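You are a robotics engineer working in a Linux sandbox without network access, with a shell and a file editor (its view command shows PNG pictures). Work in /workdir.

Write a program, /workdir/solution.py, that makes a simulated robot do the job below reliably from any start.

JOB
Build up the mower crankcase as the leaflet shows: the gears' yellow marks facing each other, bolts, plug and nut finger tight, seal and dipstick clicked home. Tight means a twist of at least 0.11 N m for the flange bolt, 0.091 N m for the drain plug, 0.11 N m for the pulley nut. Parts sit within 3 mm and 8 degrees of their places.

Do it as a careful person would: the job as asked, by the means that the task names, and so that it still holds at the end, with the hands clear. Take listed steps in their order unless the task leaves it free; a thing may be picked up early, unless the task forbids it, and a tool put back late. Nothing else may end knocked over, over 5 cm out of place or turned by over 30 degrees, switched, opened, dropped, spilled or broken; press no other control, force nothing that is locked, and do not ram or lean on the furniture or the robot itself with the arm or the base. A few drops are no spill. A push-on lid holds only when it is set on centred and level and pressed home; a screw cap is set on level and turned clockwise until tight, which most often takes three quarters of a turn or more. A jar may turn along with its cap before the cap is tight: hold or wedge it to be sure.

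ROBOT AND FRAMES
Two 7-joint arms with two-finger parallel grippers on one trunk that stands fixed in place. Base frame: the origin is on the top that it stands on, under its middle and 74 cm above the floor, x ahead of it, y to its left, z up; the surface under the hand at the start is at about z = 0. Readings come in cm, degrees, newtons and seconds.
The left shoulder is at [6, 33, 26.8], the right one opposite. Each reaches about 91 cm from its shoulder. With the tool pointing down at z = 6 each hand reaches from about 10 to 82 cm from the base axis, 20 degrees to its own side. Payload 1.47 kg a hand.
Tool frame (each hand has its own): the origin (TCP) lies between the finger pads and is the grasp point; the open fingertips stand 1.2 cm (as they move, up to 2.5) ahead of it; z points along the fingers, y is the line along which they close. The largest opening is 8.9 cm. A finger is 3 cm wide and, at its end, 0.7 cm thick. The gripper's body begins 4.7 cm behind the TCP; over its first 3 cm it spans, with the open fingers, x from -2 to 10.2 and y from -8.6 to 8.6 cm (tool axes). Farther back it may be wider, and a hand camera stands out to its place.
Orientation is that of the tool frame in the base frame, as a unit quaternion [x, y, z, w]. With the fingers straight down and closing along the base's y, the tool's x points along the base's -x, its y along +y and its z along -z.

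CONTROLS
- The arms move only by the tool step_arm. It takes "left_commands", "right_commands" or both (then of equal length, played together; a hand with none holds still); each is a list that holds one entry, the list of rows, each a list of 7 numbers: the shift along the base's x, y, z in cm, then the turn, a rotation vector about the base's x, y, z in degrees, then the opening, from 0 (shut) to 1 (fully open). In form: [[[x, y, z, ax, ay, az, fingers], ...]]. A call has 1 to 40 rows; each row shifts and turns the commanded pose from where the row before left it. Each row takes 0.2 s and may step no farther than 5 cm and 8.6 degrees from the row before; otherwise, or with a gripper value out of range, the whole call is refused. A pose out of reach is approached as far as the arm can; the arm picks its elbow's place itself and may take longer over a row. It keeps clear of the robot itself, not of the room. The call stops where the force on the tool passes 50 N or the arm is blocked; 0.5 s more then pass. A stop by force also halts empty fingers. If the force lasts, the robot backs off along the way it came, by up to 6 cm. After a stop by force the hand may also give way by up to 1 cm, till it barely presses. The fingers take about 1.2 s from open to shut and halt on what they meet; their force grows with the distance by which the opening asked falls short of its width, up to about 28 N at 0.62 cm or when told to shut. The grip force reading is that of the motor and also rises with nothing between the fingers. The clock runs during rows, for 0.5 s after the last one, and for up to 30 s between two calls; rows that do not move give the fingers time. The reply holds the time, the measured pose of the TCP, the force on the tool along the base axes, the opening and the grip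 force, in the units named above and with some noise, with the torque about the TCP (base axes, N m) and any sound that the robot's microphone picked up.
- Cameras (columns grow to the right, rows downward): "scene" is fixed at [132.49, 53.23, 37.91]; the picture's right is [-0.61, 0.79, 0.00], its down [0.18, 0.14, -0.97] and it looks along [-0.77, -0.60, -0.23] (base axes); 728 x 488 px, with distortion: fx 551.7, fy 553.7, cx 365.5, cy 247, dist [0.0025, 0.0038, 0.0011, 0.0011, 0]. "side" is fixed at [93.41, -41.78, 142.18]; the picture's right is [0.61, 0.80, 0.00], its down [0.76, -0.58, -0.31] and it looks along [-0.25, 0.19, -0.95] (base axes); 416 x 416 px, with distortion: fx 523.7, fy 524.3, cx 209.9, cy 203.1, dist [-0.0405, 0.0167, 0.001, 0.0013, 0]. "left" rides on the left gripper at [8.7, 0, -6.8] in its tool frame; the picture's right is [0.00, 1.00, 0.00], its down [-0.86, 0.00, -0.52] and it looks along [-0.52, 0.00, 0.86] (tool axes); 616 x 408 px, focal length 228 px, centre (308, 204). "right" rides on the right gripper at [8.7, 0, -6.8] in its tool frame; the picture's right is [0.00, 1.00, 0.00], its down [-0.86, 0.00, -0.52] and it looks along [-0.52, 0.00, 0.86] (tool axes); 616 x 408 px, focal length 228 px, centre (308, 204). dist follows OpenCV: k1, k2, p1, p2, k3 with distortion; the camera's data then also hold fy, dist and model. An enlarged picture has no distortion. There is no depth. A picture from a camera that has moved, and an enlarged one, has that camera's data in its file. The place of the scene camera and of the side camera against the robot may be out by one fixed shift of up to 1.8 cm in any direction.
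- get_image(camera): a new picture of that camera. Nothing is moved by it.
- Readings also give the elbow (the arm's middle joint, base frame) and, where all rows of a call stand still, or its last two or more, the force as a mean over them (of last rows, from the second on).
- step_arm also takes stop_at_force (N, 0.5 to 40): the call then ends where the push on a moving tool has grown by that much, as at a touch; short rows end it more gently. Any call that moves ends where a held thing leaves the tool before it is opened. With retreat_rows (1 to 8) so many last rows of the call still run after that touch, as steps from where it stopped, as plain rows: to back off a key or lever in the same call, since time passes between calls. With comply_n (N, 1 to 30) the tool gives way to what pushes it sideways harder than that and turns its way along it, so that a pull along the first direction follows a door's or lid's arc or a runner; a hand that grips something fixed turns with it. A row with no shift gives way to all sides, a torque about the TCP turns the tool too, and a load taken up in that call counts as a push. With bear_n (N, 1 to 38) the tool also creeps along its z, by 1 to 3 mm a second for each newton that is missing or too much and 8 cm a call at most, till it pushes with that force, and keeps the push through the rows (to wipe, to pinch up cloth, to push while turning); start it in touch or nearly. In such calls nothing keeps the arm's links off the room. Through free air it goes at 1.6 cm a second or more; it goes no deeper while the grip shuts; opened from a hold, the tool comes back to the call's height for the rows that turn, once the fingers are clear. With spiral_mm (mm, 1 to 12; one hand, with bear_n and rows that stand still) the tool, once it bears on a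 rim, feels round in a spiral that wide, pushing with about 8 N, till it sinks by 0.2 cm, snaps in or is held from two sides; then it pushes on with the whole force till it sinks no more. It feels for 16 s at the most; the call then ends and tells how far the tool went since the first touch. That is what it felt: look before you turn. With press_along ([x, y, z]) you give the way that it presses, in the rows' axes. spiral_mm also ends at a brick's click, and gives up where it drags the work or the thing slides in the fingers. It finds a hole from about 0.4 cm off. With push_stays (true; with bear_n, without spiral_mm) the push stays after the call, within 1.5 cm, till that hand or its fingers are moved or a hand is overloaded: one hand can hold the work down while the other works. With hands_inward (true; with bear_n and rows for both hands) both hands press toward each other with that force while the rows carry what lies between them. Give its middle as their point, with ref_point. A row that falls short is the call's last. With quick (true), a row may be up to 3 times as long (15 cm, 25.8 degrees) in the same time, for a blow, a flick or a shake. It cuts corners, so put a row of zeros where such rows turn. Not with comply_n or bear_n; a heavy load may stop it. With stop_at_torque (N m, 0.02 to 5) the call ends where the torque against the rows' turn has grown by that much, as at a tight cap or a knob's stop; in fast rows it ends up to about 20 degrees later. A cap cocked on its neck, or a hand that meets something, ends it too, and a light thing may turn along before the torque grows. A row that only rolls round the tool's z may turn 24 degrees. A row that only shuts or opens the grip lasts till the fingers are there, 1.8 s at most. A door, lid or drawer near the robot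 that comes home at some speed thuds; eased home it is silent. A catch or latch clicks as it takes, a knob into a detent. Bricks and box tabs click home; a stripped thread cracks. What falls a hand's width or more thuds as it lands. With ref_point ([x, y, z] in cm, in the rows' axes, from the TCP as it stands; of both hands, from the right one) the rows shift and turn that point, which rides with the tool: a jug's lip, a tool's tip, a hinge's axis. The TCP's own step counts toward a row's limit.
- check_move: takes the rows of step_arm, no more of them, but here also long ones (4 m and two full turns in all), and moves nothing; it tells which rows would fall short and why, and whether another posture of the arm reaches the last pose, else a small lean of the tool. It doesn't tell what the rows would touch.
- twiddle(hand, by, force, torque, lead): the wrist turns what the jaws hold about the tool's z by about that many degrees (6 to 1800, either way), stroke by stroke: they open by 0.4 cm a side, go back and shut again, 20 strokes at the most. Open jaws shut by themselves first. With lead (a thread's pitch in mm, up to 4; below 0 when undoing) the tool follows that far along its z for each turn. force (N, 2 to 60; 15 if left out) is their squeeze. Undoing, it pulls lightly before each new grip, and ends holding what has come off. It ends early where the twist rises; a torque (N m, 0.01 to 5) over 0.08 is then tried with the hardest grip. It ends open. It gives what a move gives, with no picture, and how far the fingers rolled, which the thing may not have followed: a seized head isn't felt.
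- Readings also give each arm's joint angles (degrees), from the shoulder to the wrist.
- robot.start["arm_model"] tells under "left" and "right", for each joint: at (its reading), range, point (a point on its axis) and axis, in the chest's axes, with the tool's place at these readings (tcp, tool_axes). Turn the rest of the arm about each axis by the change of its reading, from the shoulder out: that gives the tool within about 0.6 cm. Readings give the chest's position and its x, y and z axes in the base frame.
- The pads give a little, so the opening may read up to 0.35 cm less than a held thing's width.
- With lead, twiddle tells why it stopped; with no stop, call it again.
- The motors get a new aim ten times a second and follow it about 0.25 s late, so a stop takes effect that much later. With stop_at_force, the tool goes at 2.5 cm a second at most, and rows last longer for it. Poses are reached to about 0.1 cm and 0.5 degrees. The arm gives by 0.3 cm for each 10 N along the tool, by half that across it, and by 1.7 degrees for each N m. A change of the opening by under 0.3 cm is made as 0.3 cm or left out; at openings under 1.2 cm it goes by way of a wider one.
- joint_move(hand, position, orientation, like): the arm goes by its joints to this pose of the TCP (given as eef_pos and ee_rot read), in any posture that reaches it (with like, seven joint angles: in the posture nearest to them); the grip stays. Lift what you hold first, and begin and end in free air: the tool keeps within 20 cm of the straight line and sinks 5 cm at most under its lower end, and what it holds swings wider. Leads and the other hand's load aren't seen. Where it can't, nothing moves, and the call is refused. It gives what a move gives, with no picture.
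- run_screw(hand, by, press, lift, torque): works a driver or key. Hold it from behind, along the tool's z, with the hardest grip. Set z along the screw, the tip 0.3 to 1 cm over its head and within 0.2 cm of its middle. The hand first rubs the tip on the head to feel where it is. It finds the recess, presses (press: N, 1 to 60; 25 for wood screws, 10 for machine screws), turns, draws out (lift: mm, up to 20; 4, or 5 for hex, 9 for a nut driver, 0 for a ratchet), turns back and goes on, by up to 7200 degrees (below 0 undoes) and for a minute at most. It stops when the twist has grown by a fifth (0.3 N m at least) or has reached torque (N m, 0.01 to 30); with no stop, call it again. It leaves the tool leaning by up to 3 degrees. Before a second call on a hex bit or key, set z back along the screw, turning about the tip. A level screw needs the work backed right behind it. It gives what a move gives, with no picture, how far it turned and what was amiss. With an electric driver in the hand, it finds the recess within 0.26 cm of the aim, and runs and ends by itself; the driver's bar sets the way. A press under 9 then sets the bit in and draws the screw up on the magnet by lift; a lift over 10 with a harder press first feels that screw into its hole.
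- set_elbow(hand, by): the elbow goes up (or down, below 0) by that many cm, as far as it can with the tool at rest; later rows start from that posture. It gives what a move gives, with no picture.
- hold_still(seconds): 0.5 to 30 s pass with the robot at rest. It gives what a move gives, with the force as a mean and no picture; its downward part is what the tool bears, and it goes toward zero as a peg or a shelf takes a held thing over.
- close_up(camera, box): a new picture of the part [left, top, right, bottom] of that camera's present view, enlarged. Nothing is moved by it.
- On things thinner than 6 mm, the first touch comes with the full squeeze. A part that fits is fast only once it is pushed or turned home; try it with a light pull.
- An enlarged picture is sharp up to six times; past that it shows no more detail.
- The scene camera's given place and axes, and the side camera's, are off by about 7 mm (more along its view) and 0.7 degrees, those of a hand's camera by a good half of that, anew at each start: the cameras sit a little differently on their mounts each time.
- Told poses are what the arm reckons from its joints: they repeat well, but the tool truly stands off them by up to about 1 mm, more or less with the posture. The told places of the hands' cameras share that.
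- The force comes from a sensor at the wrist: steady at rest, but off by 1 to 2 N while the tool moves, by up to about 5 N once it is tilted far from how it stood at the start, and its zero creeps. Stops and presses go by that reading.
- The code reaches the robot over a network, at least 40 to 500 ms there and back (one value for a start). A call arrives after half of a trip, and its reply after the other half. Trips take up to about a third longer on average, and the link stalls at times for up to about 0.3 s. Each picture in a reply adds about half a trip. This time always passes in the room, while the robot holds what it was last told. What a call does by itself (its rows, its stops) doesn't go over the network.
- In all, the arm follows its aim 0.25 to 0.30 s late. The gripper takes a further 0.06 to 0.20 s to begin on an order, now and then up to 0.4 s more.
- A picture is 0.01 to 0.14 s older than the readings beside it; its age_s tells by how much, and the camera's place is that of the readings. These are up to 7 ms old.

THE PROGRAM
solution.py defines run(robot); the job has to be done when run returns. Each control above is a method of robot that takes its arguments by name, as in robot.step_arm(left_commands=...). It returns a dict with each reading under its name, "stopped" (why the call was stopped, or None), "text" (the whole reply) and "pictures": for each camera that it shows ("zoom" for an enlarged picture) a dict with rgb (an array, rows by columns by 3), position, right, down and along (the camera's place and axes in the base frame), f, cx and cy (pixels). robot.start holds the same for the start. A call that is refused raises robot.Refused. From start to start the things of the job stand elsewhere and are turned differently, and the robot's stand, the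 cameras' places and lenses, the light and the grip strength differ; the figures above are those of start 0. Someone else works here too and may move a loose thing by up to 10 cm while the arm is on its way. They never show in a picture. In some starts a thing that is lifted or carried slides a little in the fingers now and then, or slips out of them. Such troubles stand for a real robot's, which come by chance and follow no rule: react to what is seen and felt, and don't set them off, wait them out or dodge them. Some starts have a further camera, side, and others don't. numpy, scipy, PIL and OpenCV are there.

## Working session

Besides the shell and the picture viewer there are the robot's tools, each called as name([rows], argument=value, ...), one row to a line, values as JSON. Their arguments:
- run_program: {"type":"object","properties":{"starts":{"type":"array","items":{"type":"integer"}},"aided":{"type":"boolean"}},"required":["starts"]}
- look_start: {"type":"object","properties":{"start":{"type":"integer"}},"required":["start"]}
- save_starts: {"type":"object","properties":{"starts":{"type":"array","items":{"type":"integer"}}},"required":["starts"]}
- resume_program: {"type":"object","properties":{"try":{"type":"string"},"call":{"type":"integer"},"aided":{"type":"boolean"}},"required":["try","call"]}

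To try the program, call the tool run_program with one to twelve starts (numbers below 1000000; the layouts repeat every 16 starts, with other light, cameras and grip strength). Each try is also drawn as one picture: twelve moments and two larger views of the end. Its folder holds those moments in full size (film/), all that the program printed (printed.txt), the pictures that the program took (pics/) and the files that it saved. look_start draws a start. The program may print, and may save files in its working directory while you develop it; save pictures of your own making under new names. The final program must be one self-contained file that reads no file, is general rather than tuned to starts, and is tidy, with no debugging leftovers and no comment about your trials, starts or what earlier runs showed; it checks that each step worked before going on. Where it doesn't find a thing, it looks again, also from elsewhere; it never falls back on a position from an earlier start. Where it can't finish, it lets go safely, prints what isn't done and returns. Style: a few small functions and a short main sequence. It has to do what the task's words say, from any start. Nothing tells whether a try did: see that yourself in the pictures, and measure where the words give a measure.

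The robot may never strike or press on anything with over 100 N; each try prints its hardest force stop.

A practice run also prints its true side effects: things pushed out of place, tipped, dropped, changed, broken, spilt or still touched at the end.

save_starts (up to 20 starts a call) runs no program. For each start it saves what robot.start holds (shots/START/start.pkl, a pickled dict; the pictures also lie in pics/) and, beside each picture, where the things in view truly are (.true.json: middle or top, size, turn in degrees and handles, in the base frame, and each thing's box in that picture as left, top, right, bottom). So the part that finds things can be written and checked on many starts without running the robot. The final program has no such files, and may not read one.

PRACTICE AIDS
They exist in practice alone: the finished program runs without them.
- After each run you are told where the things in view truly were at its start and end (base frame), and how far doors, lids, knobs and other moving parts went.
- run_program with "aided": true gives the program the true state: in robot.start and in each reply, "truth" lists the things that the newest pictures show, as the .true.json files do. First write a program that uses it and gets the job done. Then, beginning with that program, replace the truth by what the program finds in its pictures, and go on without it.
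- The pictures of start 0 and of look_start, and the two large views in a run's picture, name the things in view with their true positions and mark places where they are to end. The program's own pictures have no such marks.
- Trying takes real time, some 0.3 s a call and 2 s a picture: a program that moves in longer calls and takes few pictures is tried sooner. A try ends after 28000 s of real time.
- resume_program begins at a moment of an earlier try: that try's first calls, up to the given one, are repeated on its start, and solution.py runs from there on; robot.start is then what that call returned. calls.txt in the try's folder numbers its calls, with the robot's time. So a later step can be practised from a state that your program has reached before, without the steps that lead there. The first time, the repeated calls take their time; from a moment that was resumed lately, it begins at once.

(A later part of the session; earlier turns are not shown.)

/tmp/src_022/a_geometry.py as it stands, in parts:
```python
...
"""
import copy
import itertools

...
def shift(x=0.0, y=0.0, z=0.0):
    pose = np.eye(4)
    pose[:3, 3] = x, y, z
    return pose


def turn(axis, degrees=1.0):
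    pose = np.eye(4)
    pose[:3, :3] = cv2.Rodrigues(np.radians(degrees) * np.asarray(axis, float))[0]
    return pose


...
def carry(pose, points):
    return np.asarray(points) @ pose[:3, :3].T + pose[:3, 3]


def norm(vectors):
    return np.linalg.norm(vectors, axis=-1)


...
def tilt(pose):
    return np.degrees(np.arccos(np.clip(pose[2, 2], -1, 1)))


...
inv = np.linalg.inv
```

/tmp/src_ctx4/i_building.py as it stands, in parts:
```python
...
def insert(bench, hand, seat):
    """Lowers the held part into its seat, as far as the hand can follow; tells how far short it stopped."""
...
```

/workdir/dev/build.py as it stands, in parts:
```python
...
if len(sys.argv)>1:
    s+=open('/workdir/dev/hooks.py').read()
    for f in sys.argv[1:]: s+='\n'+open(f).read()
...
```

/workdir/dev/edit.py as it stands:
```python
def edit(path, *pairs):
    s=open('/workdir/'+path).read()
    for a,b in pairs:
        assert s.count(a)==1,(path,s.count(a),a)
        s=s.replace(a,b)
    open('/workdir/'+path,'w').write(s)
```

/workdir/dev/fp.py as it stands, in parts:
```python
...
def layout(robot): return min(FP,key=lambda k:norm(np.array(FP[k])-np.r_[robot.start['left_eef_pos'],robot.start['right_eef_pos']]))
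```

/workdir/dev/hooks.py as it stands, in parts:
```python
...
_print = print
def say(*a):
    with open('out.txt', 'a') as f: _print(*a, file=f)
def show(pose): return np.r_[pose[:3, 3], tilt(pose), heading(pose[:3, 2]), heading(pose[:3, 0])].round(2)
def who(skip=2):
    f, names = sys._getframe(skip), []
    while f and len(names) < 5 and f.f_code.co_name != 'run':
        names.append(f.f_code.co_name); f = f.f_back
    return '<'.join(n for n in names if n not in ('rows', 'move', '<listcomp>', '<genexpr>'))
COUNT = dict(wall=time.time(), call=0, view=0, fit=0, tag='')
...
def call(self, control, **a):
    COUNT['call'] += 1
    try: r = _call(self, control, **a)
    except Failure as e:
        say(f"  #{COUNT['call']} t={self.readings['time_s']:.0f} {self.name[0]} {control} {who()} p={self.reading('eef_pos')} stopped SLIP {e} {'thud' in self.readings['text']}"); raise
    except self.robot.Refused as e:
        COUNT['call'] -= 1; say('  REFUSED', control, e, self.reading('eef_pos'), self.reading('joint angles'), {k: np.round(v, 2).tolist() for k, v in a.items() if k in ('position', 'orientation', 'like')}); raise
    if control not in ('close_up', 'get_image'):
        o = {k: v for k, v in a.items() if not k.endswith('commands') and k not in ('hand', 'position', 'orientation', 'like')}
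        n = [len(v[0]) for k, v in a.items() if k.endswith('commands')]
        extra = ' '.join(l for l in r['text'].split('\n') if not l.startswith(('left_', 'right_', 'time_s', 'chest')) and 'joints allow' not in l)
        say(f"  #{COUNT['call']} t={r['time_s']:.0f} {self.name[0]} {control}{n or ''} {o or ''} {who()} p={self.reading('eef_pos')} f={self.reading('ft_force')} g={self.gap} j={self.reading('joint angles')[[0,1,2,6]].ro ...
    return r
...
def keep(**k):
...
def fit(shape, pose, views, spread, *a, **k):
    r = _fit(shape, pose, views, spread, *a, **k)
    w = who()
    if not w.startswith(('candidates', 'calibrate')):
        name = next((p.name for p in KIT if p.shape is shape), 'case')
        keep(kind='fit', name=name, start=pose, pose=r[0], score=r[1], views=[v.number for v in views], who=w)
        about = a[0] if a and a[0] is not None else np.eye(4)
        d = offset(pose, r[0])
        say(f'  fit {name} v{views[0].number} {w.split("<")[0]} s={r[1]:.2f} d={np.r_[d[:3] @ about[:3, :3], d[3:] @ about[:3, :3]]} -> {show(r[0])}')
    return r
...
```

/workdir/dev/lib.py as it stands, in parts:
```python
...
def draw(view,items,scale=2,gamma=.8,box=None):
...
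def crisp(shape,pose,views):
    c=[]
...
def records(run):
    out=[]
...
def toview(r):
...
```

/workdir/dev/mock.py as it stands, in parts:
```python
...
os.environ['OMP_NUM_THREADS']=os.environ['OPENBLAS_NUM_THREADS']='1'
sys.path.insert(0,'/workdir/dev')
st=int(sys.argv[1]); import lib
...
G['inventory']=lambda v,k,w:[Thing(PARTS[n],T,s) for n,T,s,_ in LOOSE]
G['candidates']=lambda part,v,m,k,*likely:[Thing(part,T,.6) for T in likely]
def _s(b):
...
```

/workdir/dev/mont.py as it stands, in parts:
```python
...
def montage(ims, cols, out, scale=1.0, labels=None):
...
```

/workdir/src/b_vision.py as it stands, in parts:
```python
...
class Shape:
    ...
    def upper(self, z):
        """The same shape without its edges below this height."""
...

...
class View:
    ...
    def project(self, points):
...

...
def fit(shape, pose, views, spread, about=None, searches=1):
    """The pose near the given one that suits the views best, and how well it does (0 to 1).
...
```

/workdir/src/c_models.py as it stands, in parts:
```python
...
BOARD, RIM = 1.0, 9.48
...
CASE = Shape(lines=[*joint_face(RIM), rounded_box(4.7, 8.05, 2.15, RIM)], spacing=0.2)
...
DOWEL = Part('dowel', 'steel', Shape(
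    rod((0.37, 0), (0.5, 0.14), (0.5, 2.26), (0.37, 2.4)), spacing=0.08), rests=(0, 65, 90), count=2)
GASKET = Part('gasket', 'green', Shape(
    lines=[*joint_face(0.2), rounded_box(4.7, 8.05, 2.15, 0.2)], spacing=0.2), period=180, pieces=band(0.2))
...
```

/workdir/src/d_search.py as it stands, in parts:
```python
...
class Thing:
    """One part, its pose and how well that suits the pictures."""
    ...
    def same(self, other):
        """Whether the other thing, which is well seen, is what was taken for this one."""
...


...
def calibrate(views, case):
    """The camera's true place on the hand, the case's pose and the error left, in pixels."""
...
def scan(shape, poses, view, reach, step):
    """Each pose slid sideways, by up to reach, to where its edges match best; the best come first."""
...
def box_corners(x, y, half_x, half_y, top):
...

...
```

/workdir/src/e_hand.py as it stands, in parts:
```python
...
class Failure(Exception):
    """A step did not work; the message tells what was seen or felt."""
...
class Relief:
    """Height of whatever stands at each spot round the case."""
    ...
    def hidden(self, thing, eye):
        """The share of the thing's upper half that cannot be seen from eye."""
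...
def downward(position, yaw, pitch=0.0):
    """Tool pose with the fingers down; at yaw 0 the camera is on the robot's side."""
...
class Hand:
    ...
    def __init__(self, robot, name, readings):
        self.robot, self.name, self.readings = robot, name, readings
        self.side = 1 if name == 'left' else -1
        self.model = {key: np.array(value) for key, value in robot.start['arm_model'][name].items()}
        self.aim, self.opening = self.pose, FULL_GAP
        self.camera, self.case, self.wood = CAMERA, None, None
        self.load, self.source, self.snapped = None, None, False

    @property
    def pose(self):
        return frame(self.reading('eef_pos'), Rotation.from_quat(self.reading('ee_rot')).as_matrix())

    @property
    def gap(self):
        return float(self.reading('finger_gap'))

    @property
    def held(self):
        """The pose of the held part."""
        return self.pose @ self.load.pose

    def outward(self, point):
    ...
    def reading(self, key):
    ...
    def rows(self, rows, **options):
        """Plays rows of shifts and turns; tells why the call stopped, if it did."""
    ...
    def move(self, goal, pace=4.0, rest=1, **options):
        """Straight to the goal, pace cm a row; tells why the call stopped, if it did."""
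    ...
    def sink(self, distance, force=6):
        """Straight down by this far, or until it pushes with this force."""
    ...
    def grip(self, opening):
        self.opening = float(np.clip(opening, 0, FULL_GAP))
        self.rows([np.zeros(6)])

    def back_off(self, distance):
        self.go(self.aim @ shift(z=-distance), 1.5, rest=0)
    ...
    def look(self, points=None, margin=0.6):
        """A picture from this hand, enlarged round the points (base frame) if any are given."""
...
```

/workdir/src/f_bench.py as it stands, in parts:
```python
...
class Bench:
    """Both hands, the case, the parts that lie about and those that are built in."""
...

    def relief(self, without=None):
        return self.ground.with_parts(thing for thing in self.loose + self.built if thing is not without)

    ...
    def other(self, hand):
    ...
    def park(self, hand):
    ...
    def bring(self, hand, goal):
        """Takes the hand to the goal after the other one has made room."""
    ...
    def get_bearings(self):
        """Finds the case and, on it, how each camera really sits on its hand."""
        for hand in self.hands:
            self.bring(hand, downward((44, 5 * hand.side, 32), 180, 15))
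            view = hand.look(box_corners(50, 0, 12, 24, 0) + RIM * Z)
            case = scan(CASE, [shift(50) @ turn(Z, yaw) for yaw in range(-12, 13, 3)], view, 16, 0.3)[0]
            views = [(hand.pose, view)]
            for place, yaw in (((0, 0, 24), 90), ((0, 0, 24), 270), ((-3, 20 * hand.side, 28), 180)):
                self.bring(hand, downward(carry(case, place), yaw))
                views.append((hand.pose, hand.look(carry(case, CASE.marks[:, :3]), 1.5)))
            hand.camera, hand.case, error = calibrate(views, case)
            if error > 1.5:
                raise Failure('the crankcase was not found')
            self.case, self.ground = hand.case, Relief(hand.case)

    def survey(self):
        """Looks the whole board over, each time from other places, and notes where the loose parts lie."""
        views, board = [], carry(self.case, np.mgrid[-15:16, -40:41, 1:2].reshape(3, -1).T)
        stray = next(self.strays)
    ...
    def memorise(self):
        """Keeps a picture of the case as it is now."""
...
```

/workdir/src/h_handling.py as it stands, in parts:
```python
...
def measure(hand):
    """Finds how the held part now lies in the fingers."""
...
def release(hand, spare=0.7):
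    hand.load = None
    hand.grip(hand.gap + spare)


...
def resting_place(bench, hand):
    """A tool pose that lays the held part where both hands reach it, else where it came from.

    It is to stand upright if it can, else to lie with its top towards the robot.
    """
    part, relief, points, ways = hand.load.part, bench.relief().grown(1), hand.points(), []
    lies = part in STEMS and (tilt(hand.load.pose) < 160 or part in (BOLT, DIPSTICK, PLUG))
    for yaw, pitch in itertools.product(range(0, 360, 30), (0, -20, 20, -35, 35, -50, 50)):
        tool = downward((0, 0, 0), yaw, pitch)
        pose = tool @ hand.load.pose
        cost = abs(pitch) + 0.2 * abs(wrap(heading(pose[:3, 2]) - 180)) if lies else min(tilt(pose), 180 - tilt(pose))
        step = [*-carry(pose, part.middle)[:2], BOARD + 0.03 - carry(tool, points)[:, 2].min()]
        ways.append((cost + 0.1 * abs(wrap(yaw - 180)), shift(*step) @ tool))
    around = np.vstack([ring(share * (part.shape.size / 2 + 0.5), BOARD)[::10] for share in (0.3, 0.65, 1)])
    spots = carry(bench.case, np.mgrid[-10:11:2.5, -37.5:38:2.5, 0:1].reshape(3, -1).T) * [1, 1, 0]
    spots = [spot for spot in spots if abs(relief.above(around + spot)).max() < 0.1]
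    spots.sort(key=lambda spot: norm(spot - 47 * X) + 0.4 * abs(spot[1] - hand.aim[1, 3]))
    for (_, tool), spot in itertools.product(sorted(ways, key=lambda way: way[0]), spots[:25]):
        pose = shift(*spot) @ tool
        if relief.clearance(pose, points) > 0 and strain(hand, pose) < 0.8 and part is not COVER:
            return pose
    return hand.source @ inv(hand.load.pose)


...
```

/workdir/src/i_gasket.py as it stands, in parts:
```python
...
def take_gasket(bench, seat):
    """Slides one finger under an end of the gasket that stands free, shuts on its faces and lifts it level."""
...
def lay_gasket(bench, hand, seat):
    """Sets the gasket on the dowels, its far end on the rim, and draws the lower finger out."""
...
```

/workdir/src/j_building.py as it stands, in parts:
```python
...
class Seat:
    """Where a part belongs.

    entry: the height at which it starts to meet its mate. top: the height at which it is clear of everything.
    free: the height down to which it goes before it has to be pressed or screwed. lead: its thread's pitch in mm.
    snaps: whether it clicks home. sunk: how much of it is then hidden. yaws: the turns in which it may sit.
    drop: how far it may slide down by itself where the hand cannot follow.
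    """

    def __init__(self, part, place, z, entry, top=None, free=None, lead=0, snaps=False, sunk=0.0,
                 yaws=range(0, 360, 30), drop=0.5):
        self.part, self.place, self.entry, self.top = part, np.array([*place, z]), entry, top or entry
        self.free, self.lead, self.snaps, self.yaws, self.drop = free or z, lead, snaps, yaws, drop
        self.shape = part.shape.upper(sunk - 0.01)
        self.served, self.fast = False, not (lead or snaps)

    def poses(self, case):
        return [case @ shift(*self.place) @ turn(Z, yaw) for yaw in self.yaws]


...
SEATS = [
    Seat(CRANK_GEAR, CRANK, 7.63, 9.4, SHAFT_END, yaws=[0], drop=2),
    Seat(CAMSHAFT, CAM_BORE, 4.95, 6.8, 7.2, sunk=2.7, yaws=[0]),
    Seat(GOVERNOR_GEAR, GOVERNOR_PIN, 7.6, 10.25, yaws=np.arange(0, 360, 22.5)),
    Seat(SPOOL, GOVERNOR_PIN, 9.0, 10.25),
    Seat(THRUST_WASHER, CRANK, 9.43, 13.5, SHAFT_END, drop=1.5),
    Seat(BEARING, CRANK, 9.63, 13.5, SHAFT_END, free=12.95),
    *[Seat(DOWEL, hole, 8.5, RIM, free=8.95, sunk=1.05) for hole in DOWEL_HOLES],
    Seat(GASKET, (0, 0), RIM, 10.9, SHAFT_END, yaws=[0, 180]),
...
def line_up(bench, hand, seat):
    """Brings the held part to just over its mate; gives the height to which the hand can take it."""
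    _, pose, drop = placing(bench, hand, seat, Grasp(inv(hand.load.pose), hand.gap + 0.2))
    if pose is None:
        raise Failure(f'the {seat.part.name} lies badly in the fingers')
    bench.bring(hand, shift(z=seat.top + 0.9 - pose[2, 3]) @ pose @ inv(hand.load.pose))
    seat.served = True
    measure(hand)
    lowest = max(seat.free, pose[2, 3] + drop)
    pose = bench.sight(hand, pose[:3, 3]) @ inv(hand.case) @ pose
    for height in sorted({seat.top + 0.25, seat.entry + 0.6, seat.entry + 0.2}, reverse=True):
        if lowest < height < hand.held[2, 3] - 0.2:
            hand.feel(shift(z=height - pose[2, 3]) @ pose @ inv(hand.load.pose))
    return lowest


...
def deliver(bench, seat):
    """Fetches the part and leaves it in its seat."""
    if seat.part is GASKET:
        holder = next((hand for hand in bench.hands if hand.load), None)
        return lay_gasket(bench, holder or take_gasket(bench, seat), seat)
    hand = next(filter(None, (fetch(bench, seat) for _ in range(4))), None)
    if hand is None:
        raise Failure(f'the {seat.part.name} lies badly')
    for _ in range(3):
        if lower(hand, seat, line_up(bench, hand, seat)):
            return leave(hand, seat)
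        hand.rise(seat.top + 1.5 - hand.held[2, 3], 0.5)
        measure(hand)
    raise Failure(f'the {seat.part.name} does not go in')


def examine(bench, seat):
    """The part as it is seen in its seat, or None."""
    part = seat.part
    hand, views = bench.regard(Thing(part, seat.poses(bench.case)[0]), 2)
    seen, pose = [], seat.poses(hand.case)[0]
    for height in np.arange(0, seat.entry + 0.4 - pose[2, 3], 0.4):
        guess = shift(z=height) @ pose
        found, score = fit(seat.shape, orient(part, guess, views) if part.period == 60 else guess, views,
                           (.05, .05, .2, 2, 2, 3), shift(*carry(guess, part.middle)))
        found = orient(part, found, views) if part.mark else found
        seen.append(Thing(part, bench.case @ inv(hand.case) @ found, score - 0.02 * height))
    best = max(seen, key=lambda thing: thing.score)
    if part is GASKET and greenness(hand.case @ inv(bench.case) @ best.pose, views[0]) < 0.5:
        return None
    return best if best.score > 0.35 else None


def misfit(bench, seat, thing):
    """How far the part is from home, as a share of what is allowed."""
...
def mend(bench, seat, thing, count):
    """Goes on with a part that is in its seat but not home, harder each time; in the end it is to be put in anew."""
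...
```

```bash
cd /workdir && cat > /tmp/e4.py <<'EOF'
import sys; sys.path.insert(0,'/workdir/dev')
from edit import edit
edit('src/j_building.py',
("    seat.served = True\n    measure(hand)\n","    seat.served, hand.snapped = True, False\n    measure(hand)\n"),
('''    hand.load = None
    if seat.part is DOWEL:''','''    hand.load = None
    seat.fast |= seat.snaps and hand.snapped
    if seat.part is DOWEL:'''),
("(.05, .05, .2, 2, 2, 3), shift(*carry(guess, part.middle)))","(.05, .05, .2, 2, 2, 3), shift(*carry(guess, seat.shape.marks[:, :3].mean(0))))"),
)
edit('src/h_handling.py',
("spots = carry(bench.case, np.mgrid[-10:11:2.5, -37.5:38:2.5, 0:1].reshape(3, -1).T) * [1, 1, 0]\n",
 "spots = [carry(bench.case, (x, y * side, 0)) * [1, 1, 0]\n             for x in np.arange(-10, 11, 2.5) for y in np.arange(17, 38, 2.5) for side in (1, -1)]\n"))
edit('src/e_hand.py',
('''        self.rows([np.zeros(6)])

''','''        if self.rows([np.zeros(6)]):
            self.rows([np.zeros(6)])

'''))
edit('src/f_bench.py',
('''        for hand in self.hands:
            self.bring(hand, downward((44, 5 * hand.side, 32), 180, 15))
            view = hand.look(box_corners(50, 0, 12, 24, 0) + RIM * Z)
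            case = scan(CASE, [shift(50) @ turn(Z, yaw) for yaw in range(-12, 13, 3)], view, 16, 0.3)[0]
            views = [(hand.pose, view)]
            for place, yaw in (((0, 0, 24), 90), ((0, 0, 24), 270), ((-3, 20 * hand.side, 28), 180)):
                self.bring(hand, downward(carry(case, place), yaw))
                views.append((hand.pose, hand.look(carry(case, CASE.marks[:, :3]), 1.5)))
            hand.camera, hand.case, error = calibrate(views, case)
            if error > 1.5:
                raise Failure('the crankcase was not found')
            self.case, self.ground = hand.case, Relief(hand.case)
''','''        for hand in self.hands:
            for x, y, z in ((44, 5, 32), (41, -3, 35), (47, 10, 30)):
                self.bring(hand, downward((x, y * hand.side, z), 180, 15))
                view = hand.look(box_corners(50, 0, 12, 24, 0) + RIM * Z)
                case = scan(CASE, [shift(50) @ turn(Z, yaw) for yaw in range(-12, 13, 3)], view, 16, 0.3)[0]
                views = [(hand.pose, view)]
                for place, yaw in (((0, 0, 24), 90), ((0, 0, 24), 270), ((-3, 20 * hand.side, 28), 180)):
                    self.bring(hand, downward(carry(case, place), yaw))
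                    views.append((hand.pose, hand.look(carry(case, CASE.marks[:, :3]), 1.5)))
                camera, case, error = calibrate(views, case)
                if error < 1.5:
                    break
            else:
                raise Failure('the crankcase was not found')
            hand.camera, hand.case, self.case, self.ground = camera, case, case, Relief(case)
'''))
edit('dev/hooks.py',
('''    except Failure as e:
        say(f"  #{COUNT['call']} t={self.readings['time_s']:.0f} {self.name[0]} {control} {who()} p={self.reading('eef_pos')} stopped SLIP''','''    except Slip as e:
        say(f"  #{COUNT['call']} t={self.readings['time_s']:.0f} {self.name[0]} {control} {who()} p={self.reading('eef_pos')} stopped SLIP'''),
("    except self.robot.Refused as e:","    except Refusal as e:"),
("if p.shape is shape), 'case')","if p.shape.solids is shape.solids), 'case')"),
("if not w.startswith(('candidates', 'calibrate')):","if not w.startswith(('candidates', 'calibrate', 'hunt', 'level')):"))
EOF
python3 /tmp/e4.py
cat > src/z_main.py <<'EOF'


# ---------------------------------------------------------------- the job

def recover(bench):
    """After a failure: both hands draw back, and what they hold is laid down, except for the gasket."""
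    for hand in sorted(bench.hands, key=lambda hand: hand.load is not None):
        hand.aim = hand.pose
        if hand.gap < 0.08:
            hand.load = None
        if hand.pose[2, 3] < 24:
            hand.move(shift(z=4) @ hand.aim if hand.load or tilt(hand.aim) > 150 else hand.aim @ shift(z=-4), 1.0)
    for hand in bench.hands:
        if hand.load and hand.load.part is not GASKET:
            lay_down(bench, hand)


def trace(bench, seat, in_seat):
    """Looks for a lost part on the case and on the board; in_seat tells whether it may have fallen into place."""
    thing = bench.fallen(seat.part)
    seat.served = in_seat and bool(thing) and norm((thing.middle - carry(bench.case, seat.place))[:2]) < 1.2
    if not seat.served:
        bench.loose += filter(None, [thing])
        bench.survey()


def check(bench, seat, count):
    """Looks at the part in its seat, which has been done count times before; mends it unless it is home."""
    thing = examine(bench, seat)
    if thing is None:
        return trace(bench, seat, False)
    bench.loose = [other for other in bench.loose if not other.same(thing)]
    if seat.fast and misfit(bench, seat, thing) < (0.7 if count < 2 else 1):
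        return thing
    return mend(bench, seat, thing, count)


def install(bench, seat):
    """Builds one part in and goes on with it until it is seen to be home."""
    trouble, counts, bench.before = None, itertools.count(), None
    for attempt in range(14):
        try:
            if trouble:
                recover(bench)
            if bench.before is None:
                bench.memorise()
            elif isinstance(trouble, Slip) or trouble and attempt % 3 == 2 and not (seat.served or bench.holder):
                trace(bench, seat, True)
            trouble = None
            if not seat.served:
                deliver(bench, seat)
            thing = check(bench, seat, next(counts))
            if thing:
                return bench.built.append(thing)
        except Failure as failure:
            trouble, seat.served = failure, seat.served and not bench.holder
            print(f'{failure}; trying again')
    raise Failure(f'the {seat.part.name} could not be built in')


def retire(bench):
    """Sets down whatever is still held and takes both hands away."""
    with contextlib.suppress(Failure):
        recover(bench)
    for hand in bench.hands:
        with contextlib.suppress(Failure):
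            if hand.load:
                hand.sink(hand.pose[2, 3])
                release(hand)
                hand.back_off(4)
            bench.park(hand)


def run(robot):
    bench = Bench(robot)
    try:
        bench.get_bearings()
        bench.survey()
        for seat in SEATS:
            install(bench, seat)
    except Failure as failure:
        print(f'Stopped: {failure}. Not done:', ', '.join(seat.part.name for seat in SEATS[len(bench.built):]))
    retire(bench)
EOF
cat > /tmp/e5.py <<'EOF'
import sys; sys.path.insert(0,'/workdir/dev')
from edit import edit
edit('src/a_geometry.py',("import copy\n","import contextlib\nimport copy\n"))
edit('src/f_bench.py',("    def relief(self, without=None):",'''    @property
    def holder(self):
        """The hand that holds a part, if any."""
        return next((hand for hand in self.hands if hand.load), None)

    def relief(self, without=None):'''))
edit('src/j_building.py',('''        holder = next((hand for hand in bench.hands if hand.load), None)
        return lay_gasket(bench, holder or take_gasket(bench, seat), seat)''','''        return lay_gasket(bench, bench.holder or take_gasket(bench, seat), seat)'''))
EOF
python3 /tmp/e5.py
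cat > dev/e9.py <<'EOF'
_examine, _lower, _press, _lay, _shove, _fallen, _survey, _detour, _regrip = examine, lower, press, lay_down, shove, Bench.fallen, Bench.survey, Bench.detour, regrip
def examine(bench, seat):
    t = _examine(bench, seat)
    say(' EXAMINE', seat.part.name, t and (show(inv(bench.case) @ shift(*-bench.case[:3, :3] @ seat.place) @ t.pose), round(float(t.score), 2), 'misfit', round(float(misfit(bench, seat, t)), 2), seat.fast))
    return t
def lower(hand, seat, lowest):
    say(' LOWER from', show(hand.held), 'to', round(lowest, 2)); r = _lower(hand, seat, lowest); say(' LOWERED', r, show(hand.held)); return r
def press(bench, seat, thing, force):
    say(' PRESS', force); _press(bench, seat, thing, force); say(' PRESSED', seat.fast)
def regrip(bench, seat, thing):
    say(' REGRIP'); _regrip(bench, seat, thing)
def lay_down(bench, hand):
    say(' LAY DOWN', hand.load.part.name); return _lay(bench, hand)
def shove(bench, thing):
    say(' SHOVE', thing.part.name, show(thing.pose)); r = _shove(bench, thing); say(' SHOVED', r, show(thing.pose)); return r
def fallen(self, part):
    r = _fallen(self, part); say(' FALLEN', part.name, r and carry(inv(self.case), r.pose[:3, 3])); return r
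def survey(self):
    _survey(self); say(' SURVEY', ' '.join(f"{t.part.name[:8]}{'?' * t.vague}{carry(inv(self.case), t.middle)[:2].round().astype(int).tolist()}" for t in self.loose).replace(', ', ','))
def detour(self, hand, goal, relief):
    r = _detour(self, hand, goal, relief)
    if r: say('  detour', [carry(inv(self.case) @ p, hand.load.middle).round(1).tolist() for p in [hand.aim, *r, goal]])
    return r
Bench.fallen, Bench.survey, Bench.detour = fallen, survey, detour
def print(*a): say('FAIL', *a)
def run(robot):
    say('layout', layout(robot)); b = Bench(robot); bad = []; COUNT['layout'] = layout(robot); COUNT['bench'] = b
    try:
        b.get_bearings(); b.survey()
    except Exception:
        say(traceback.format_exc()); _print(traceback.format_exc()[-300:]); return
    for k, seat in enumerate(SEATS[:COUNT.get('until', 20)]):
        COUNT['step'] = k
        say('STEP', k, seat.part.name, 'call', COUNT['call'], 't', b.hands[0].readings['time_s'])
        keep(kind='state', step=k, call=COUNT['call'], case=b.case, hands=[(h.camera, h.case, h.wood, h.aim, h.opening) for h in b.hands],
             things=[[(t.part.name, t.pose, t.score, t.vague) for t in g] for g in (b.loose, b.built)])
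        try: install(b, seat)
        except Exception as e:
            say('GAVE UP', traceback.format_exc() if not isinstance(e, Failure) else e); bad.append(k)
            if len(bad) > 2: break
            try: recover(b)
            except Exception: say('FAIL2', traceback.format_exc()); break
    _print('bad', bad, 'last', k)
    retire(b)
    say('END t', b.hands[0].readings['time_s'], 'wall', time.time() - COUNT['wall'], 'cpu', time.process_time())
EOF
python3 dev/build.py dev/fp.py dev/e9.py && time python3 dev/mock.py 3; grep -E "^(FAIL|GAVE|Trace| SHOVE| LAY)" runs/mock/out.txt | head; grep -c . runs/mock/out.txt
```

```text
1965 lines
bad [7, 19] last 19
FAIL the dowel is nowhere to be seen; trying again
FAIL the dowel is nowhere to be seen; trying again
FAIL the dowel is nowhere to be seen; trying again
FAIL the dowel is nowhere to be seen; trying again
FAIL the dowel is nowhere to be seen; trying again
FAIL the dowel is nowhere to be seen; trying again
FAIL the dowel is nowhere to be seen; trying again
FAIL the dowel is nowhere to be seen; trying again
FAIL the dowel is nowhere to be seen; trying again
FAIL the dowel is nowhere to be seen; trying again
2290
real	0m46.365s
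user	0m45.494s
sys	0m0.335s
```

```bash
cd /workdir && python3 - <<'EOF'
import sys; sys.path.insert(0,'/workdir/dev')
from edit import edit
edit('dev/mock.py',("G['candidates']=lambda part,v,m,k,*likely:[Thing(part,T,.6) for T in likely]","G['candidates']=lambda part,v,m,k,*likely:[Thing(part,T,.6) for T in likely if sys._getframe(2).f_locals.get('thing',sys._getframe(3).f_locals.get('thing')).part is part]"))
EOF
time python3 dev/mock.py 3; grep -E "^(FAIL|GAVE|Trace| SHOVE| LAY|  detour)" runs/mock/out.txt | head -40
```

```text
bad [] last 19
  detour [[12.0, -30.0, 5.9], [9.0, -1.8, 20.9], [-0.0, -1.8, 18.9]]
  detour [[5.0, -22.0, 8.0], [9.0, 3.6, 13.1], [-0.0, 3.6, 11.1]]
  detour [[12.0, -14.0, 5.7], [0.0, -13.0, 13.8], [0.0, -5.4, 11.8]]
  detour [[-5.0, -15.5, 16.8], [-9.0, -4.0, 13.6], [-6.0, -4.0, 11.6]]
  detour [[-0.0, 16.0, 5.7], [-9.0, 13.0, 19.2], [-9.0, -17.9, 19.2], [-5.0, -17.9, 17.2]]
  detour [[-5.0, -15.9, 19.5], [9.0, -13.0, 16.0], [9.0, 8.5, 16.0], [5.1, 8.5, 14.0]]
  detour [[-5.0, 16.1, 16.7], [-9.0, 13.0, 16.0], [-9.0, -8.5, 16.0], [-5.1, -8.5, 14.0]]
  detour [[-5.0, 15.9, 16.5], [-9.0, -13.0, 16.0], [5.1, -13.0, 16.0], [5.1, -8.5, 14.0]]
  detour [[-0.0, 35.0, 5.5], [9.0, 13.0, 20.5], [9.0, -1.8, 20.5], [-0.0, -1.8, 18.5]]
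  detour [[-5.0, 15.8, 16.7], [-9.0, 13.0, 17.6], [-9.0, -6.0, 17.6], [2.9, -6.0, 15.6]]
  detour [[6.0, 22.0, 6.0], [9.0, -1.8, 21.0], [-0.0, -1.8, 19.0]]
  detour [[-0.0, 38.0, 5.1], [-9.0, -1.8, 20.2], [0.0, -1.8, 18.2]]
  detour [[5.0, 38.0, 5.5], [9.0, -1.8, 20.6], [-0.0, -1.8, 18.6]]
FAIL cpu 45.634864377 robot s 2039.600000000013
real	0m46.787s
user	0m46.140s
sys	0m0.252s
```

```bash
cd /workdir && cat > dev/t_exam.py <<'EOF'
"""replays recorded examine views"""
import sys; sys.path.insert(0,'/workdir/dev')
import os; os.environ['OMP_NUM_THREADS']=os.environ['OPENBLAS_NUM_THREADS']='1'
from lib import *
import types
cv2.setNumThreads(1)
steps=[int(s) for s in sys.argv[1].split(',')]
def one(run):
    out=[]; step=5; pend=[]
    for r in records(run):
        if r['kind']=='state': step=r['step']
        if r['kind']=='view' and 'examine' in r['who']:
            pend.append(r)
            if len(pend)==2:
                if run.startswith('022'): step+=1
                if step in steps:
                    views=[toview(p) for p in pend]; K=views[0].case; seat=SEATS[step]
                    b=types.SimpleNamespace(case=K,regard=lambda *a:(types.SimpleNamespace(case=K),views))
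                    t=examine(b,seat)
                    out.append(f"{run} {step} {seat.part.name} v{pend[0]['number']} "+(f"{(carry(inv(K),t.middle)-seat.place-seat.part.middle).round(2)} tilt {tilt(t.pose):.1f} s {t.score:.2f} misfit {misfit(b,seat,t):.2f}" if t else 'None'))
                pend=[]
    return out
if __name__=='__main__':
    from multiprocessing import Pool
    for o in Pool(2).imap(one,sys.argv[2:]): print('\n'.join(o))
EOF
python3 dev/t_exam.py 6,7 022_start4 022_start13 022_start10; python3 dev/t_exam.py 1,6,7,10,11,14,15,16 021_start4 021_start10 021_start3 021_start8
```

```text
022_start4 6 dowel v33 [-0.06  0.05 -0.18] tilt 4.1 s 0.66 misfit 0.71
022_start4 7 dowel v48 [ 0.03  0.07 -0.18] tilt 1.6 s 0.63 misfit 0.72
022_start13 6 dowel v35 [-0.07 -0.04 -0.18] tilt 2.6 s 0.69 misfit 0.70
022_start13 7 dowel v51 [-0.03 -0.05 -0.21] tilt 2.9 s 0.73 misfit 0.83
022_start10 6 dowel v36 None
021_start4 1 camshaft v32 [ 0.03  0.03 -0.  ] tilt 0.2 s 0.76 misfit 0.16
021_start4 6 dowel v119 [-0.03  0.02 -0.04] tilt 0.5 s 0.47 misfit 0.16
021_start4 6 dowel v121 [-0.01  0.07  1.16] tilt 1.3 s 0.44 misfit 4.65
021_start4 6 dowel v123 [ 0.01  0.03 -0.14] tilt 1.6 s 0.58 misfit 0.55
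021_start4 6 dowel v125 [ 0.02  0.04 -0.27] tilt 0.9 s 0.60 misfit 1.06
021_start4 7 dowel v137 [ 0.02  0.03 -0.13] tilt 0.7 s 0.63 misfit 0.51
021_start4 10 bolt v169 [ 0.09 -0.04  0.09] tilt 0.2 s 0.75 misfit 0.37
021_start4 11 bolt v184 [0.03 0.01 0.09] tilt 0.2 s 0.73 misfit 0.35
021_start4 14 seal v227 [ 0.07 -0.1   0.72] tilt 6.2 s 0.60 misfit 2.89
021_start4 14 seal v229 [ 0.03 -0.03  0.18] tilt 0.4 s 0.68 misfit 0.72
021_start4 14 seal v231 [ 0.03 -0.04  0.05] tilt 1.2 s 0.68 misfit 0.20
021_start4 15 dipstick v254 [-0.12 -0.01  0.16] tilt 1.7 s 0.66 misfit 0.62
021_start4 15 dipstick v256 [-0.13  0.02  0.06] tilt 2.1 s 0.67 misfit 0.45
021_start4 16 drain plug v268 [ 0.14 -0.05  0.04] tilt 0.2 s 0.76 misfit 0.49
021_start10 1 camshaft v32 [0.04 0.01 0.02] tilt 0.2 s 0.74 misfit 0.13
021_start10 6 dowel v85 [-0.01  0.06 -0.03] tilt 5.8 s 0.53 misfit 0.73
021_start10 7 dowel v97 [-0.06  0.02 -0.21] tilt 2.6 s 0.68 misfit 0.84
021_start10 10 bolt v133 [ 0.06 -0.01  0.05] tilt 0.3 s 0.72 misfit 0.19
021_start10 11 bolt v150 [0.1  0.01 0.12] tilt 0.2 s 0.69 misfit 0.47
021_start10 14 seal v212 [ 0.05 -0.08  0.2 ] tilt 0.8 s 0.68 misfit 0.79
021_start10 14 seal v214 [ 0.05 -0.04  0.04] tilt 0.5 s 0.68 misfit 0.21
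021_start10 15 dipstick v229 [ 0.  -0.   0.1] tilt 2.4 s 0.70 misfit 0.40
021_start10 15 dipstick v231 [0.02 0.02 0.06] tilt 2.0 s 0.68 misfit 0.25
021_start10 16 drain plug v240 [ 0.06 -0.05  0.03] tilt 0.5 s 0.77 misfit 0.25
021_start3 1 camshaft v32 [ 0.03 -0.02  0.01] tilt 0.3 s 0.79 misfit 0.12
021_start3 6 dowel v88 [-0.04  0.08  0.05] tilt 2.3 s 0.52 misfit 0.30
021_start3 6 dowel v90 [0.1  0.12 0.23] tilt 1.4 s 0.39 misfit 0.93
021_start3 6 dowel v92 [-0.03  0.06  0.02] tilt 5.6 s 0.52 misfit 0.70
021_start3 6 dowel v94 [ 0.01  0.01 -0.1 ] tilt 3.0 s 0.61 misfit 0.41
021_start3 6 dowel v96 [ 0.01 -0.02 -0.15] tilt 0.7 s 0.58 misfit 0.60
021_start3 6 dowel v98 [-0.05  0.07 -0.28] tilt 1.4 s 0.62 misfit 1.10
021_start3 7 dowel v107 [ 0.03  0.15 -0.03] tilt 1.9 s 0.53 misfit 0.52
021_start3 7 dowel v109 [-0.01  0.09  0.07] tilt 0.7 s 0.48 misfit 0.31
021_start3 10 bolt v141 [0.03 0.01 0.05] tilt 0.3 s 0.75 misfit 0.19
021_start3 11 bolt v153 [0.1  0.04 0.08] tilt 0.2 s 0.67 misfit 0.36
021_start3 14 seal v202 [ 0.1  -0.06  0.75] tilt 14.5 s 0.72 misfit 2.99
021_start3 14 seal v204 [ 0.04 -0.01  0.53] tilt 8.8 s 0.69 misfit 2.13
021_start3 14 seal v206 [ 0.01 -0.01  0.05] tilt 2.8 s 0.68 misfit 0.38
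021_start3 15 dipstick v218 [-0.08  0.06  0.08] tilt 2.9 s 0.67 misfit 0.36
021_start3 15 dipstick v220 [ 0.01  0.02 -0.  ] tilt 1.3 s 0.70 misfit 0.16
021_start3 16 drain plug v229 [0.05 0.   0.07] tilt 0.4 s 0.81 misfit 0.27
021_start8 1 camshaft v32 [0.03 0.04 0.06] tilt 0.3 s 0.79 misfit 0.25
021_start8 6 dowel v151 [ 0.1  -0.08  0.04] tilt 2.6 s 0.61 misfit 0.41
021_start8 6 dowel v153 [ 0.15 -0.06  0.01] tilt 3.2 s 0.55 misfit 0.55
021_start8 6 dowel v155 [ 0.09 -0.05 -0.12] tilt 2.0 s 0.57 misfit 0.49
021_start8 7 dowel v164 [0.02 0.06 0.01] tilt 1.0 s 0.44 misfit 0.22
021_start8 7 dowel v166 [ 0.07  0.09 -0.03] tilt 2.4 s 0.54 misfit 0.36
021_start8 7 dowel v168 [ 0.02  0.04 -0.24] tilt 2.0 s 0.70 misfit 0.97
021_start8 10 bolt v193 [ 0.05 -0.01  0.01] tilt 0.2 s 0.72 misfit 0.18
021_start8 11 bolt v208 [ 0.14 -0.02  0.11] tilt 0.3 s 0.70 misfit 0.46
021_start8 14 seal v256 [ 0.14 -0.03  0.21] tilt 0.3 s 0.69 misfit 0.84
021_start8 14 seal v258 [0.13 0.   0.08] tilt 1.2 s 0.67 misfit 0.43
021_start8 15 dipstick v276 [-0.04  0.02  0.11] tilt 3.1 s 0.63 misfit 0.43
021_start8 15 dipstick v278 [-0.04 -0.03  0.2 ] tilt 2.7 s 0.67 misfit 0.80
021_start8 15 dipstick v280 [-0.01 -0.01  0.07] tilt 2.8 s 0.65 misfit 0.35
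021_start8 16 drain plug v289 [ 0.16 -0.02  0.04] tilt 0.4 s 0.82 misfit 0.55
```

```bash
cd /workdir && cat > /tmp/v.py <<'EOF'
import sys; sys.path.insert(0,'/workdir/dev')
from lib import *
import types
ims=[]
for run,n,step,true in (('022_start4',33,6,8.57),('022_start4',48,7,8.77),('022_start13',35,6,8.53)):
    V={r['number']:r for r in records(run) if r['kind']=='view'}
    views=[toview(V[n]),toview(V[n+1])]; K=views[0].case; seat=SEATS[step]
    b=types.SimpleNamespace(case=K,regard=lambda *a:(types.SimpleNamespace(case=K),views))
    t=examine(b,seat)
    for z in np.arange(8.1,9.0,.1):
        p,s=fit(seat.shape,K@shift(*seat.place[:2],z),views,(.06,.06,0,3,3,0),shift(*carry(K,(*seat.place[:2],10.3))))
        print(run,n,round(z,1),round(s,2),round(crisp(seat.shape,p,views),3),show(inv(K)@p)[:5])
    for v in views:
        u,w=v.project(carry(K,(*seat.place[:2],10.1))); r=1.5*v.f/norm(t.middle-v.pose[:3,3])
        ims.append(cv2.resize(draw(v,[],3,box=(u-r,w-r,u+r,w+r)),(300,300)))
        ims.append(cv2.resize(draw(v,[(seat.shape,t.pose)],3,box=(u-r,w-r,u+r,w+r)),(300,300)))
montage(ims,4,'/tmp/m.png')
EOF
python3 /tmp/v.py
```

```text
022_start4 33 8.1 0.5 0.287 [ -6.02   -4.005   8.1     4.038 144.376]
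022_start4 33 8.2 0.64 0.432 [-6.088 -4.009  8.2    2.5   96.878]
022_start4 33 8.3 0.66 0.45 [-6.167 -4.01   8.3    3.655 44.497]
022_start4 33 8.4 0.67 0.471 [-6.264 -4.008  8.4    6.68  23.174]
022_start4 33 8.5 0.69 0.489 [-6.322 -4.     8.5    9.149 15.939]
022_start4 33 8.6 0.75 0.546 [-6.027 -3.998  8.6    4.306 31.824]
022_start4 33 8.7 0.67 0.403 [-5.876 -4.058  8.7    3.669 94.217]
022_start4 33 8.8 0.5 0.329 [ -6.144  -3.913   8.8     1.139 -58.06 ]
022_start4 33 8.9 0.52 0.351 [ -6.129  -3.898   8.9     1.339 -83.936]
022_start4 33 9.0 0.52 0.367 [ -6.111  -3.882   9.      1.77  -95.589]
022_start4 48 8.1 0.49 0.267 [  6.526   3.724   8.1    13.873 145.777]
022_start4 48 8.2 0.65 0.424 [ 6.041  4.001  8.2    1.095 52.713]
022_start4 48 8.3 0.65 0.406 [  5.913   4.169   8.3     5.029 -41.682]
022_start4 48 8.4 0.63 0.417 [   6.104    4.061    8.4      0.896 -149.93 ]
022_start4 48 8.5 0.59 0.398 [   6.093    4.058    8.5      1.037 -150.075]
022_start4 48 8.6 0.56 0.392 [   6.088    4.042    8.6      0.56  -169.984]
022_start4 48 8.7 0.42 0.252 [  6.088   4.022   8.7     0.693 142.252]
022_start4 48 8.8 0.39 0.248 [  6.138   3.978   8.8     2.525 136.335]
022_start4 48 8.9 0.39 0.243 [  6.126   3.983   8.9     2.27  131.173]
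022_start4 48 9.0 0.39 0.25 [  6.129   3.988   9.      2.254 137.899]
022_start13 35 8.1 0.53 0.325 [  -6.062   -4.024    8.1      2.874 -164.054]
022_start13 35 8.2 0.61 0.375 [  -6.078   -4.033    8.2      1.015 -146.311]
022_start13 35 8.3 0.69 0.501 [ -6.155  -4.024   8.3     2.096 -24.841]
022_start13 35 8.4 0.68 0.465 [ -6.063  -3.995   8.4     2.069 -47.394]
022_start13 35 8.5 0.78 0.557 [ -6.003  -4.007   8.5     2.348 -21.383]
022_start13 35 8.6 0.76 0.538 [ -6.02   -4.014   8.6     2.685 -14.445]
022_start13 35 8.7 0.59 0.414 [-6.164 -4.059  8.7    2.878  3.474]
022_start13 35 8.8 0.64 0.484 [-6.291 -4.084  8.8    8.96   7.45 ]
022_start13 35 8.9 0.53 0.339 [-6.159 -4.048  8.9    1.649 10.763]
022_start13 35 9.0 0.62 0.444 [-6.217 -4.09   9.     6.489 13.42 ]
```

View /tmp/m.png

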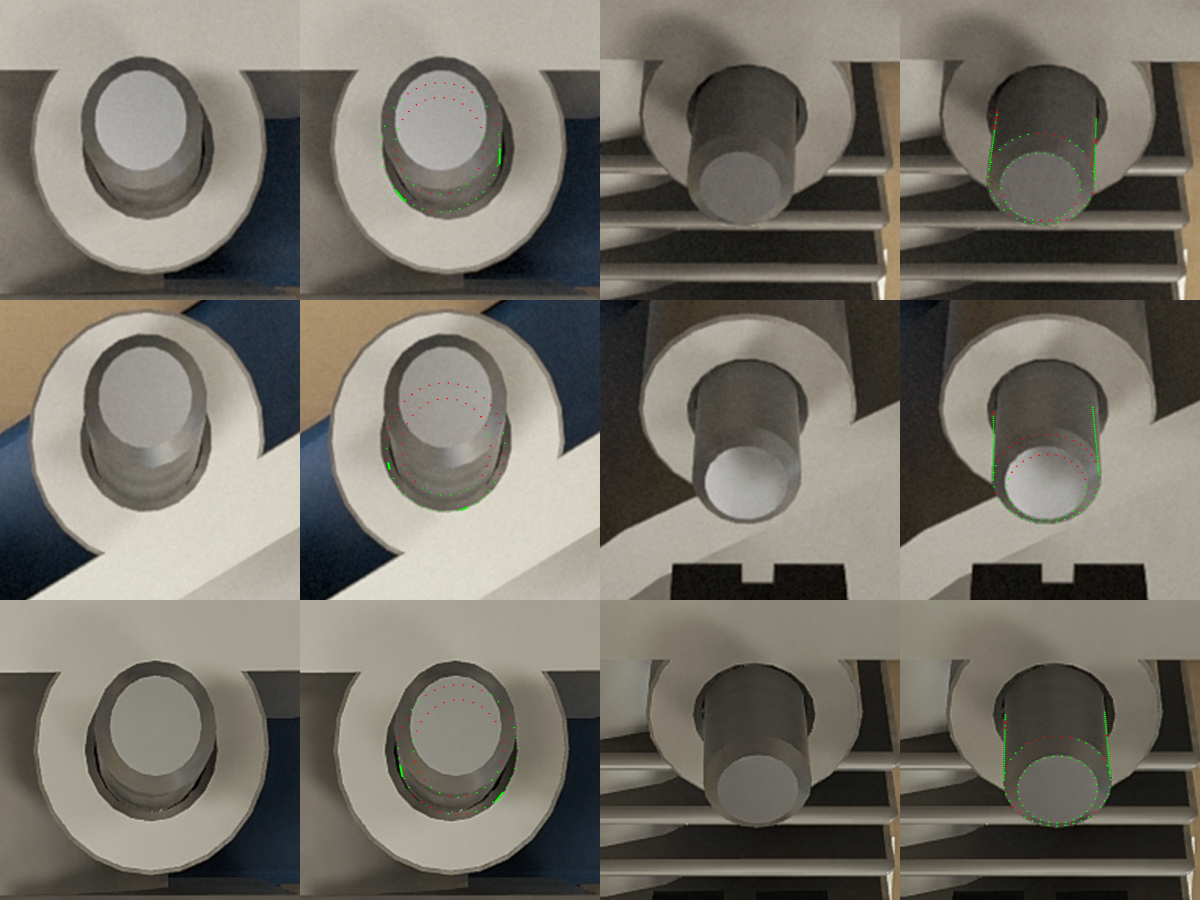

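```bash
cd /workdir && python3 - <<'EOF'
import sys; sys.path.insert(0,'/workdir/dev')
from edit import edit
edit('src/j_building.py',
("free=8.95, sunk=1.05)","free=8.95, sunk=2.0)"),
("sunk: how much of it is then hidden.","sunk: how much of it is then hard to see."),
("        self.shape = part.shape.upper(sunk - 0.01)\n","        self.shape, self.pivot = part.shape.upper(sunk - 0.01), shift(z=min(sunk, entry - z))\n"),
('''    for height in np.arange(0, seat.entry + 0.4 - pose[2, 3], 0.4):''','''    for height in np.arange(0, seat.entry + 0.4 - pose[2, 3], 0.3):'''),
("(.05, .05, .2, 2, 2, 3), shift(*carry(guess, seat.shape.marks[:, :3].mean(0))))","(.05, .05, .15, lean, lean, 3), guess @ seat.pivot, searches=2)"),
("    seen, pose = [], seat.poses(hand.case)[0]\n","    seen, pose, lean = [], seat.poses(hand.case)[0], min(4, 10 / part.radius)\n"))
EOF
python3 dev/t_exam.py 6,7 022_start4 022_start13 022_start10; time python3 dev/t_exam.py 0,1,2,3,4,5,6,7,8,9,10,14,15,16,17,18,19 021_start4 021_start10
```

```text
022_start4 6 dowel v33 [0.08 0.04 0.07] tilt 5.3 s 0.73 misfit 0.67
022_start4 7 dowel v48 [-0.03  0.04 -0.2 ] tilt 3.4 s 0.55 misfit 0.81
022_start13 6 dowel v35 [ 0.06 -0.03  0.04] tilt 4.0 s 0.76 misfit 0.50
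022_start13 7 dowel v51 [ 0.   -0.06 -0.12] tilt 4.1 s 0.66 misfit 0.51
022_start10 6 dowel v36 None
021_start4 0 crank gear v23 [ 0.01 -0.07  0.07] tilt 0.9 s 0.65 misfit 0.29
021_start4 1 camshaft v32 [ 0.03  0.03 -0.  ] tilt 0.2 s 0.76 misfit 0.16
021_start4 2 governor gear v41 [-0.02 -0.03 -0.04] tilt 0.1 s 0.78 misfit 0.15
021_start4 3 governor spool v63 [ 0.04 -0.04  0.09] tilt 0.1 s 0.77 misfit 0.36
021_start4 4 thrust washer v72 [-0.02 -0.04 -0.13] tilt 1.3 s 0.60 misfit 0.52
021_start4 5 bearing v81 [ 0.06 -0.01  2.79] tilt 5.8 s 0.68 misfit 11.16
021_start4 5 bearing v83 [ 0.08 -0.05  2.74] tilt 0.2 s 0.65 misfit 10.96
021_start4 5 bearing v85 [ 0.07 -0.06  0.02] tilt 0.8 s 0.64 misfit 0.30
021_start4 6 dowel v119 [0.07 0.06 0.26] tilt 9.9 s 0.52 misfit 1.24
021_start4 6 dowel v121 [-0.01  0.03  0.07] tilt 3.6 s 0.45 misfit 0.45
021_start4 6 dowel v123 [-0.04  0.03 -0.21] tilt 4.2 s 0.55 misfit 0.83
021_start4 6 dowel v125 [-0.01  0.02 -0.25] tilt 2.4 s 0.52 misfit 1.00
021_start4 7 dowel v137 [-0.02  0.02 -0.15] tilt 1.3 s 0.54 misfit 0.58
021_start4 8 gasket v147 [ 0.13 -0.35  1.5 ] tilt 8.2 s 0.73 misfit 7.51
021_start4 8 gasket v149 [ 0.15  0.02 -0.08] tilt 0.5 s 0.78 misfit 0.50
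021_start4 9 cover v158 [0.03 0.01 0.01] tilt 0.5 s 0.81 misfit 0.42
021_start4 10 bolt v169 [ 0.09 -0.04  0.09] tilt 0.3 s 0.75 misfit 0.37
021_start4 14 seal v227 [ 0.07 -0.1   0.71] tilt 13.9 s 0.67 misfit 2.85
021_start4 14 seal v229 [ 0.03 -0.03  0.18] tilt 0.5 s 0.68 misfit 0.72
021_start4 14 seal v231 [ 0.03 -0.04  0.05] tilt 1.3 s 0.68 misfit 0.20
021_start4 15 dipstick v254 [-0.11 -0.01  0.16] tilt 1.6 s 0.66 misfit 0.62
021_start4 15 dipstick v256 [-0.13  0.02  0.06] tilt 2.1 s 0.67 misfit 0.44
021_start4 16 drain plug v268 [ 0.13 -0.05  0.06] tilt 0.6 s 0.77 misfit 0.48
021_start4 17 pulley v277 [ 0.09 -0.02 -0.03] tilt 1.6 s 0.81 misfit 0.37
021_start4 18 pulley washer v286 [ 0.04  0.01 -0.1 ] tilt 0.8 s 0.81 misfit 0.39
021_start4 19 nut v299 [ 0.1  -0.04  0.09] tilt 1.3 s 0.78 misfit 0.38
021_start10 0 crank gear v23 [0.09 0.03 0.06] tilt 0.4 s 0.63 misfit 0.33
021_start10 1 camshaft v32 [0.04 0.01 0.02] tilt 0.2 s 0.74 misfit 0.13
021_start10 2 governor gear v43 [ 0.08 -0.04  0.05] tilt 0.4 s 0.76 misfit 0.30
021_start10 3 governor spool v54 [ 0.07 -0.04  0.  ] tilt 0.3 s 0.77 misfit 0.27
021_start10 4 thrust washer v63 [ 0.04 -0.02 -0.1 ] tilt 1.8 s 0.57 misfit 0.42
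021_start10 5 bearing v72 [0.05 0.01 1.79] tilt 3.4 s 0.67 misfit 7.16
021_start10 5 bearing v74 [ 0.05 -0.03  1.57] tilt 1.2 s 0.66 misfit 6.28
021_start10 5 bearing v76 [ 0.06 -0.04 -0.01] tilt 0.6 s 0.65 misfit 0.23
021_start10 6 dowel v85 [-0.    0.06  0.08] tilt 7.6 s 0.50 misfit 0.94
021_start10 7 dowel v97 [ 0.06 -0.05  0.02] tilt 3.9 s 0.74 misfit 0.48
021_start10 8 gasket v104 [ 0.08 -0.03  1.35] tilt 5.5 s 0.72 misfit 5.40
021_start10 8 gasket v106 [ 0.1   0.02 -0.01] tilt 0.2 s 0.77 misfit 0.36
021_start10 9 cover v115 [-0.01  0.04 -0.01] tilt 0.5 s 0.80 misfit 0.46
021_start10 10 bolt v133 [ 0.06 -0.01  0.05] tilt 0.3 s 0.72 misfit 0.19
021_start10 14 seal v212 [ 0.05 -0.08  0.2 ] tilt 0.8 s 0.68 misfit 0.79
021_start10 14 seal v214 [ 0.05 -0.04  0.04] tilt 0.5 s 0.68 misfit 0.21
021_start10 15 dipstick v229 [ 0.01 -0.02  0.17] tilt 2.7 s 0.71 misfit 0.70
021_start10 15 dipstick v231 [ 0.   -0.    0.15] tilt 2.7 s 0.69 misfit 0.59
021_start10 16 drain plug v240 [ 0.06 -0.05  0.03] tilt 0.5 s 0.77 misfit 0.25
021_start10 17 pulley v249 [ 0.04  0.01 -0.08] tilt 1.3 s 0.82 misfit 0.31
021_start10 18 pulley washer v258 [ 0.05 -0.03 -0.04] tilt 0.8 s 0.81 misfit 0.18
021_start10 19 nut v267 [ 0.08 -0.01  0.05] tilt 0.6 s 0.73 misfit 0.27
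real	0m13.786s
user	0m25.264s
sys	0m0.304s
```

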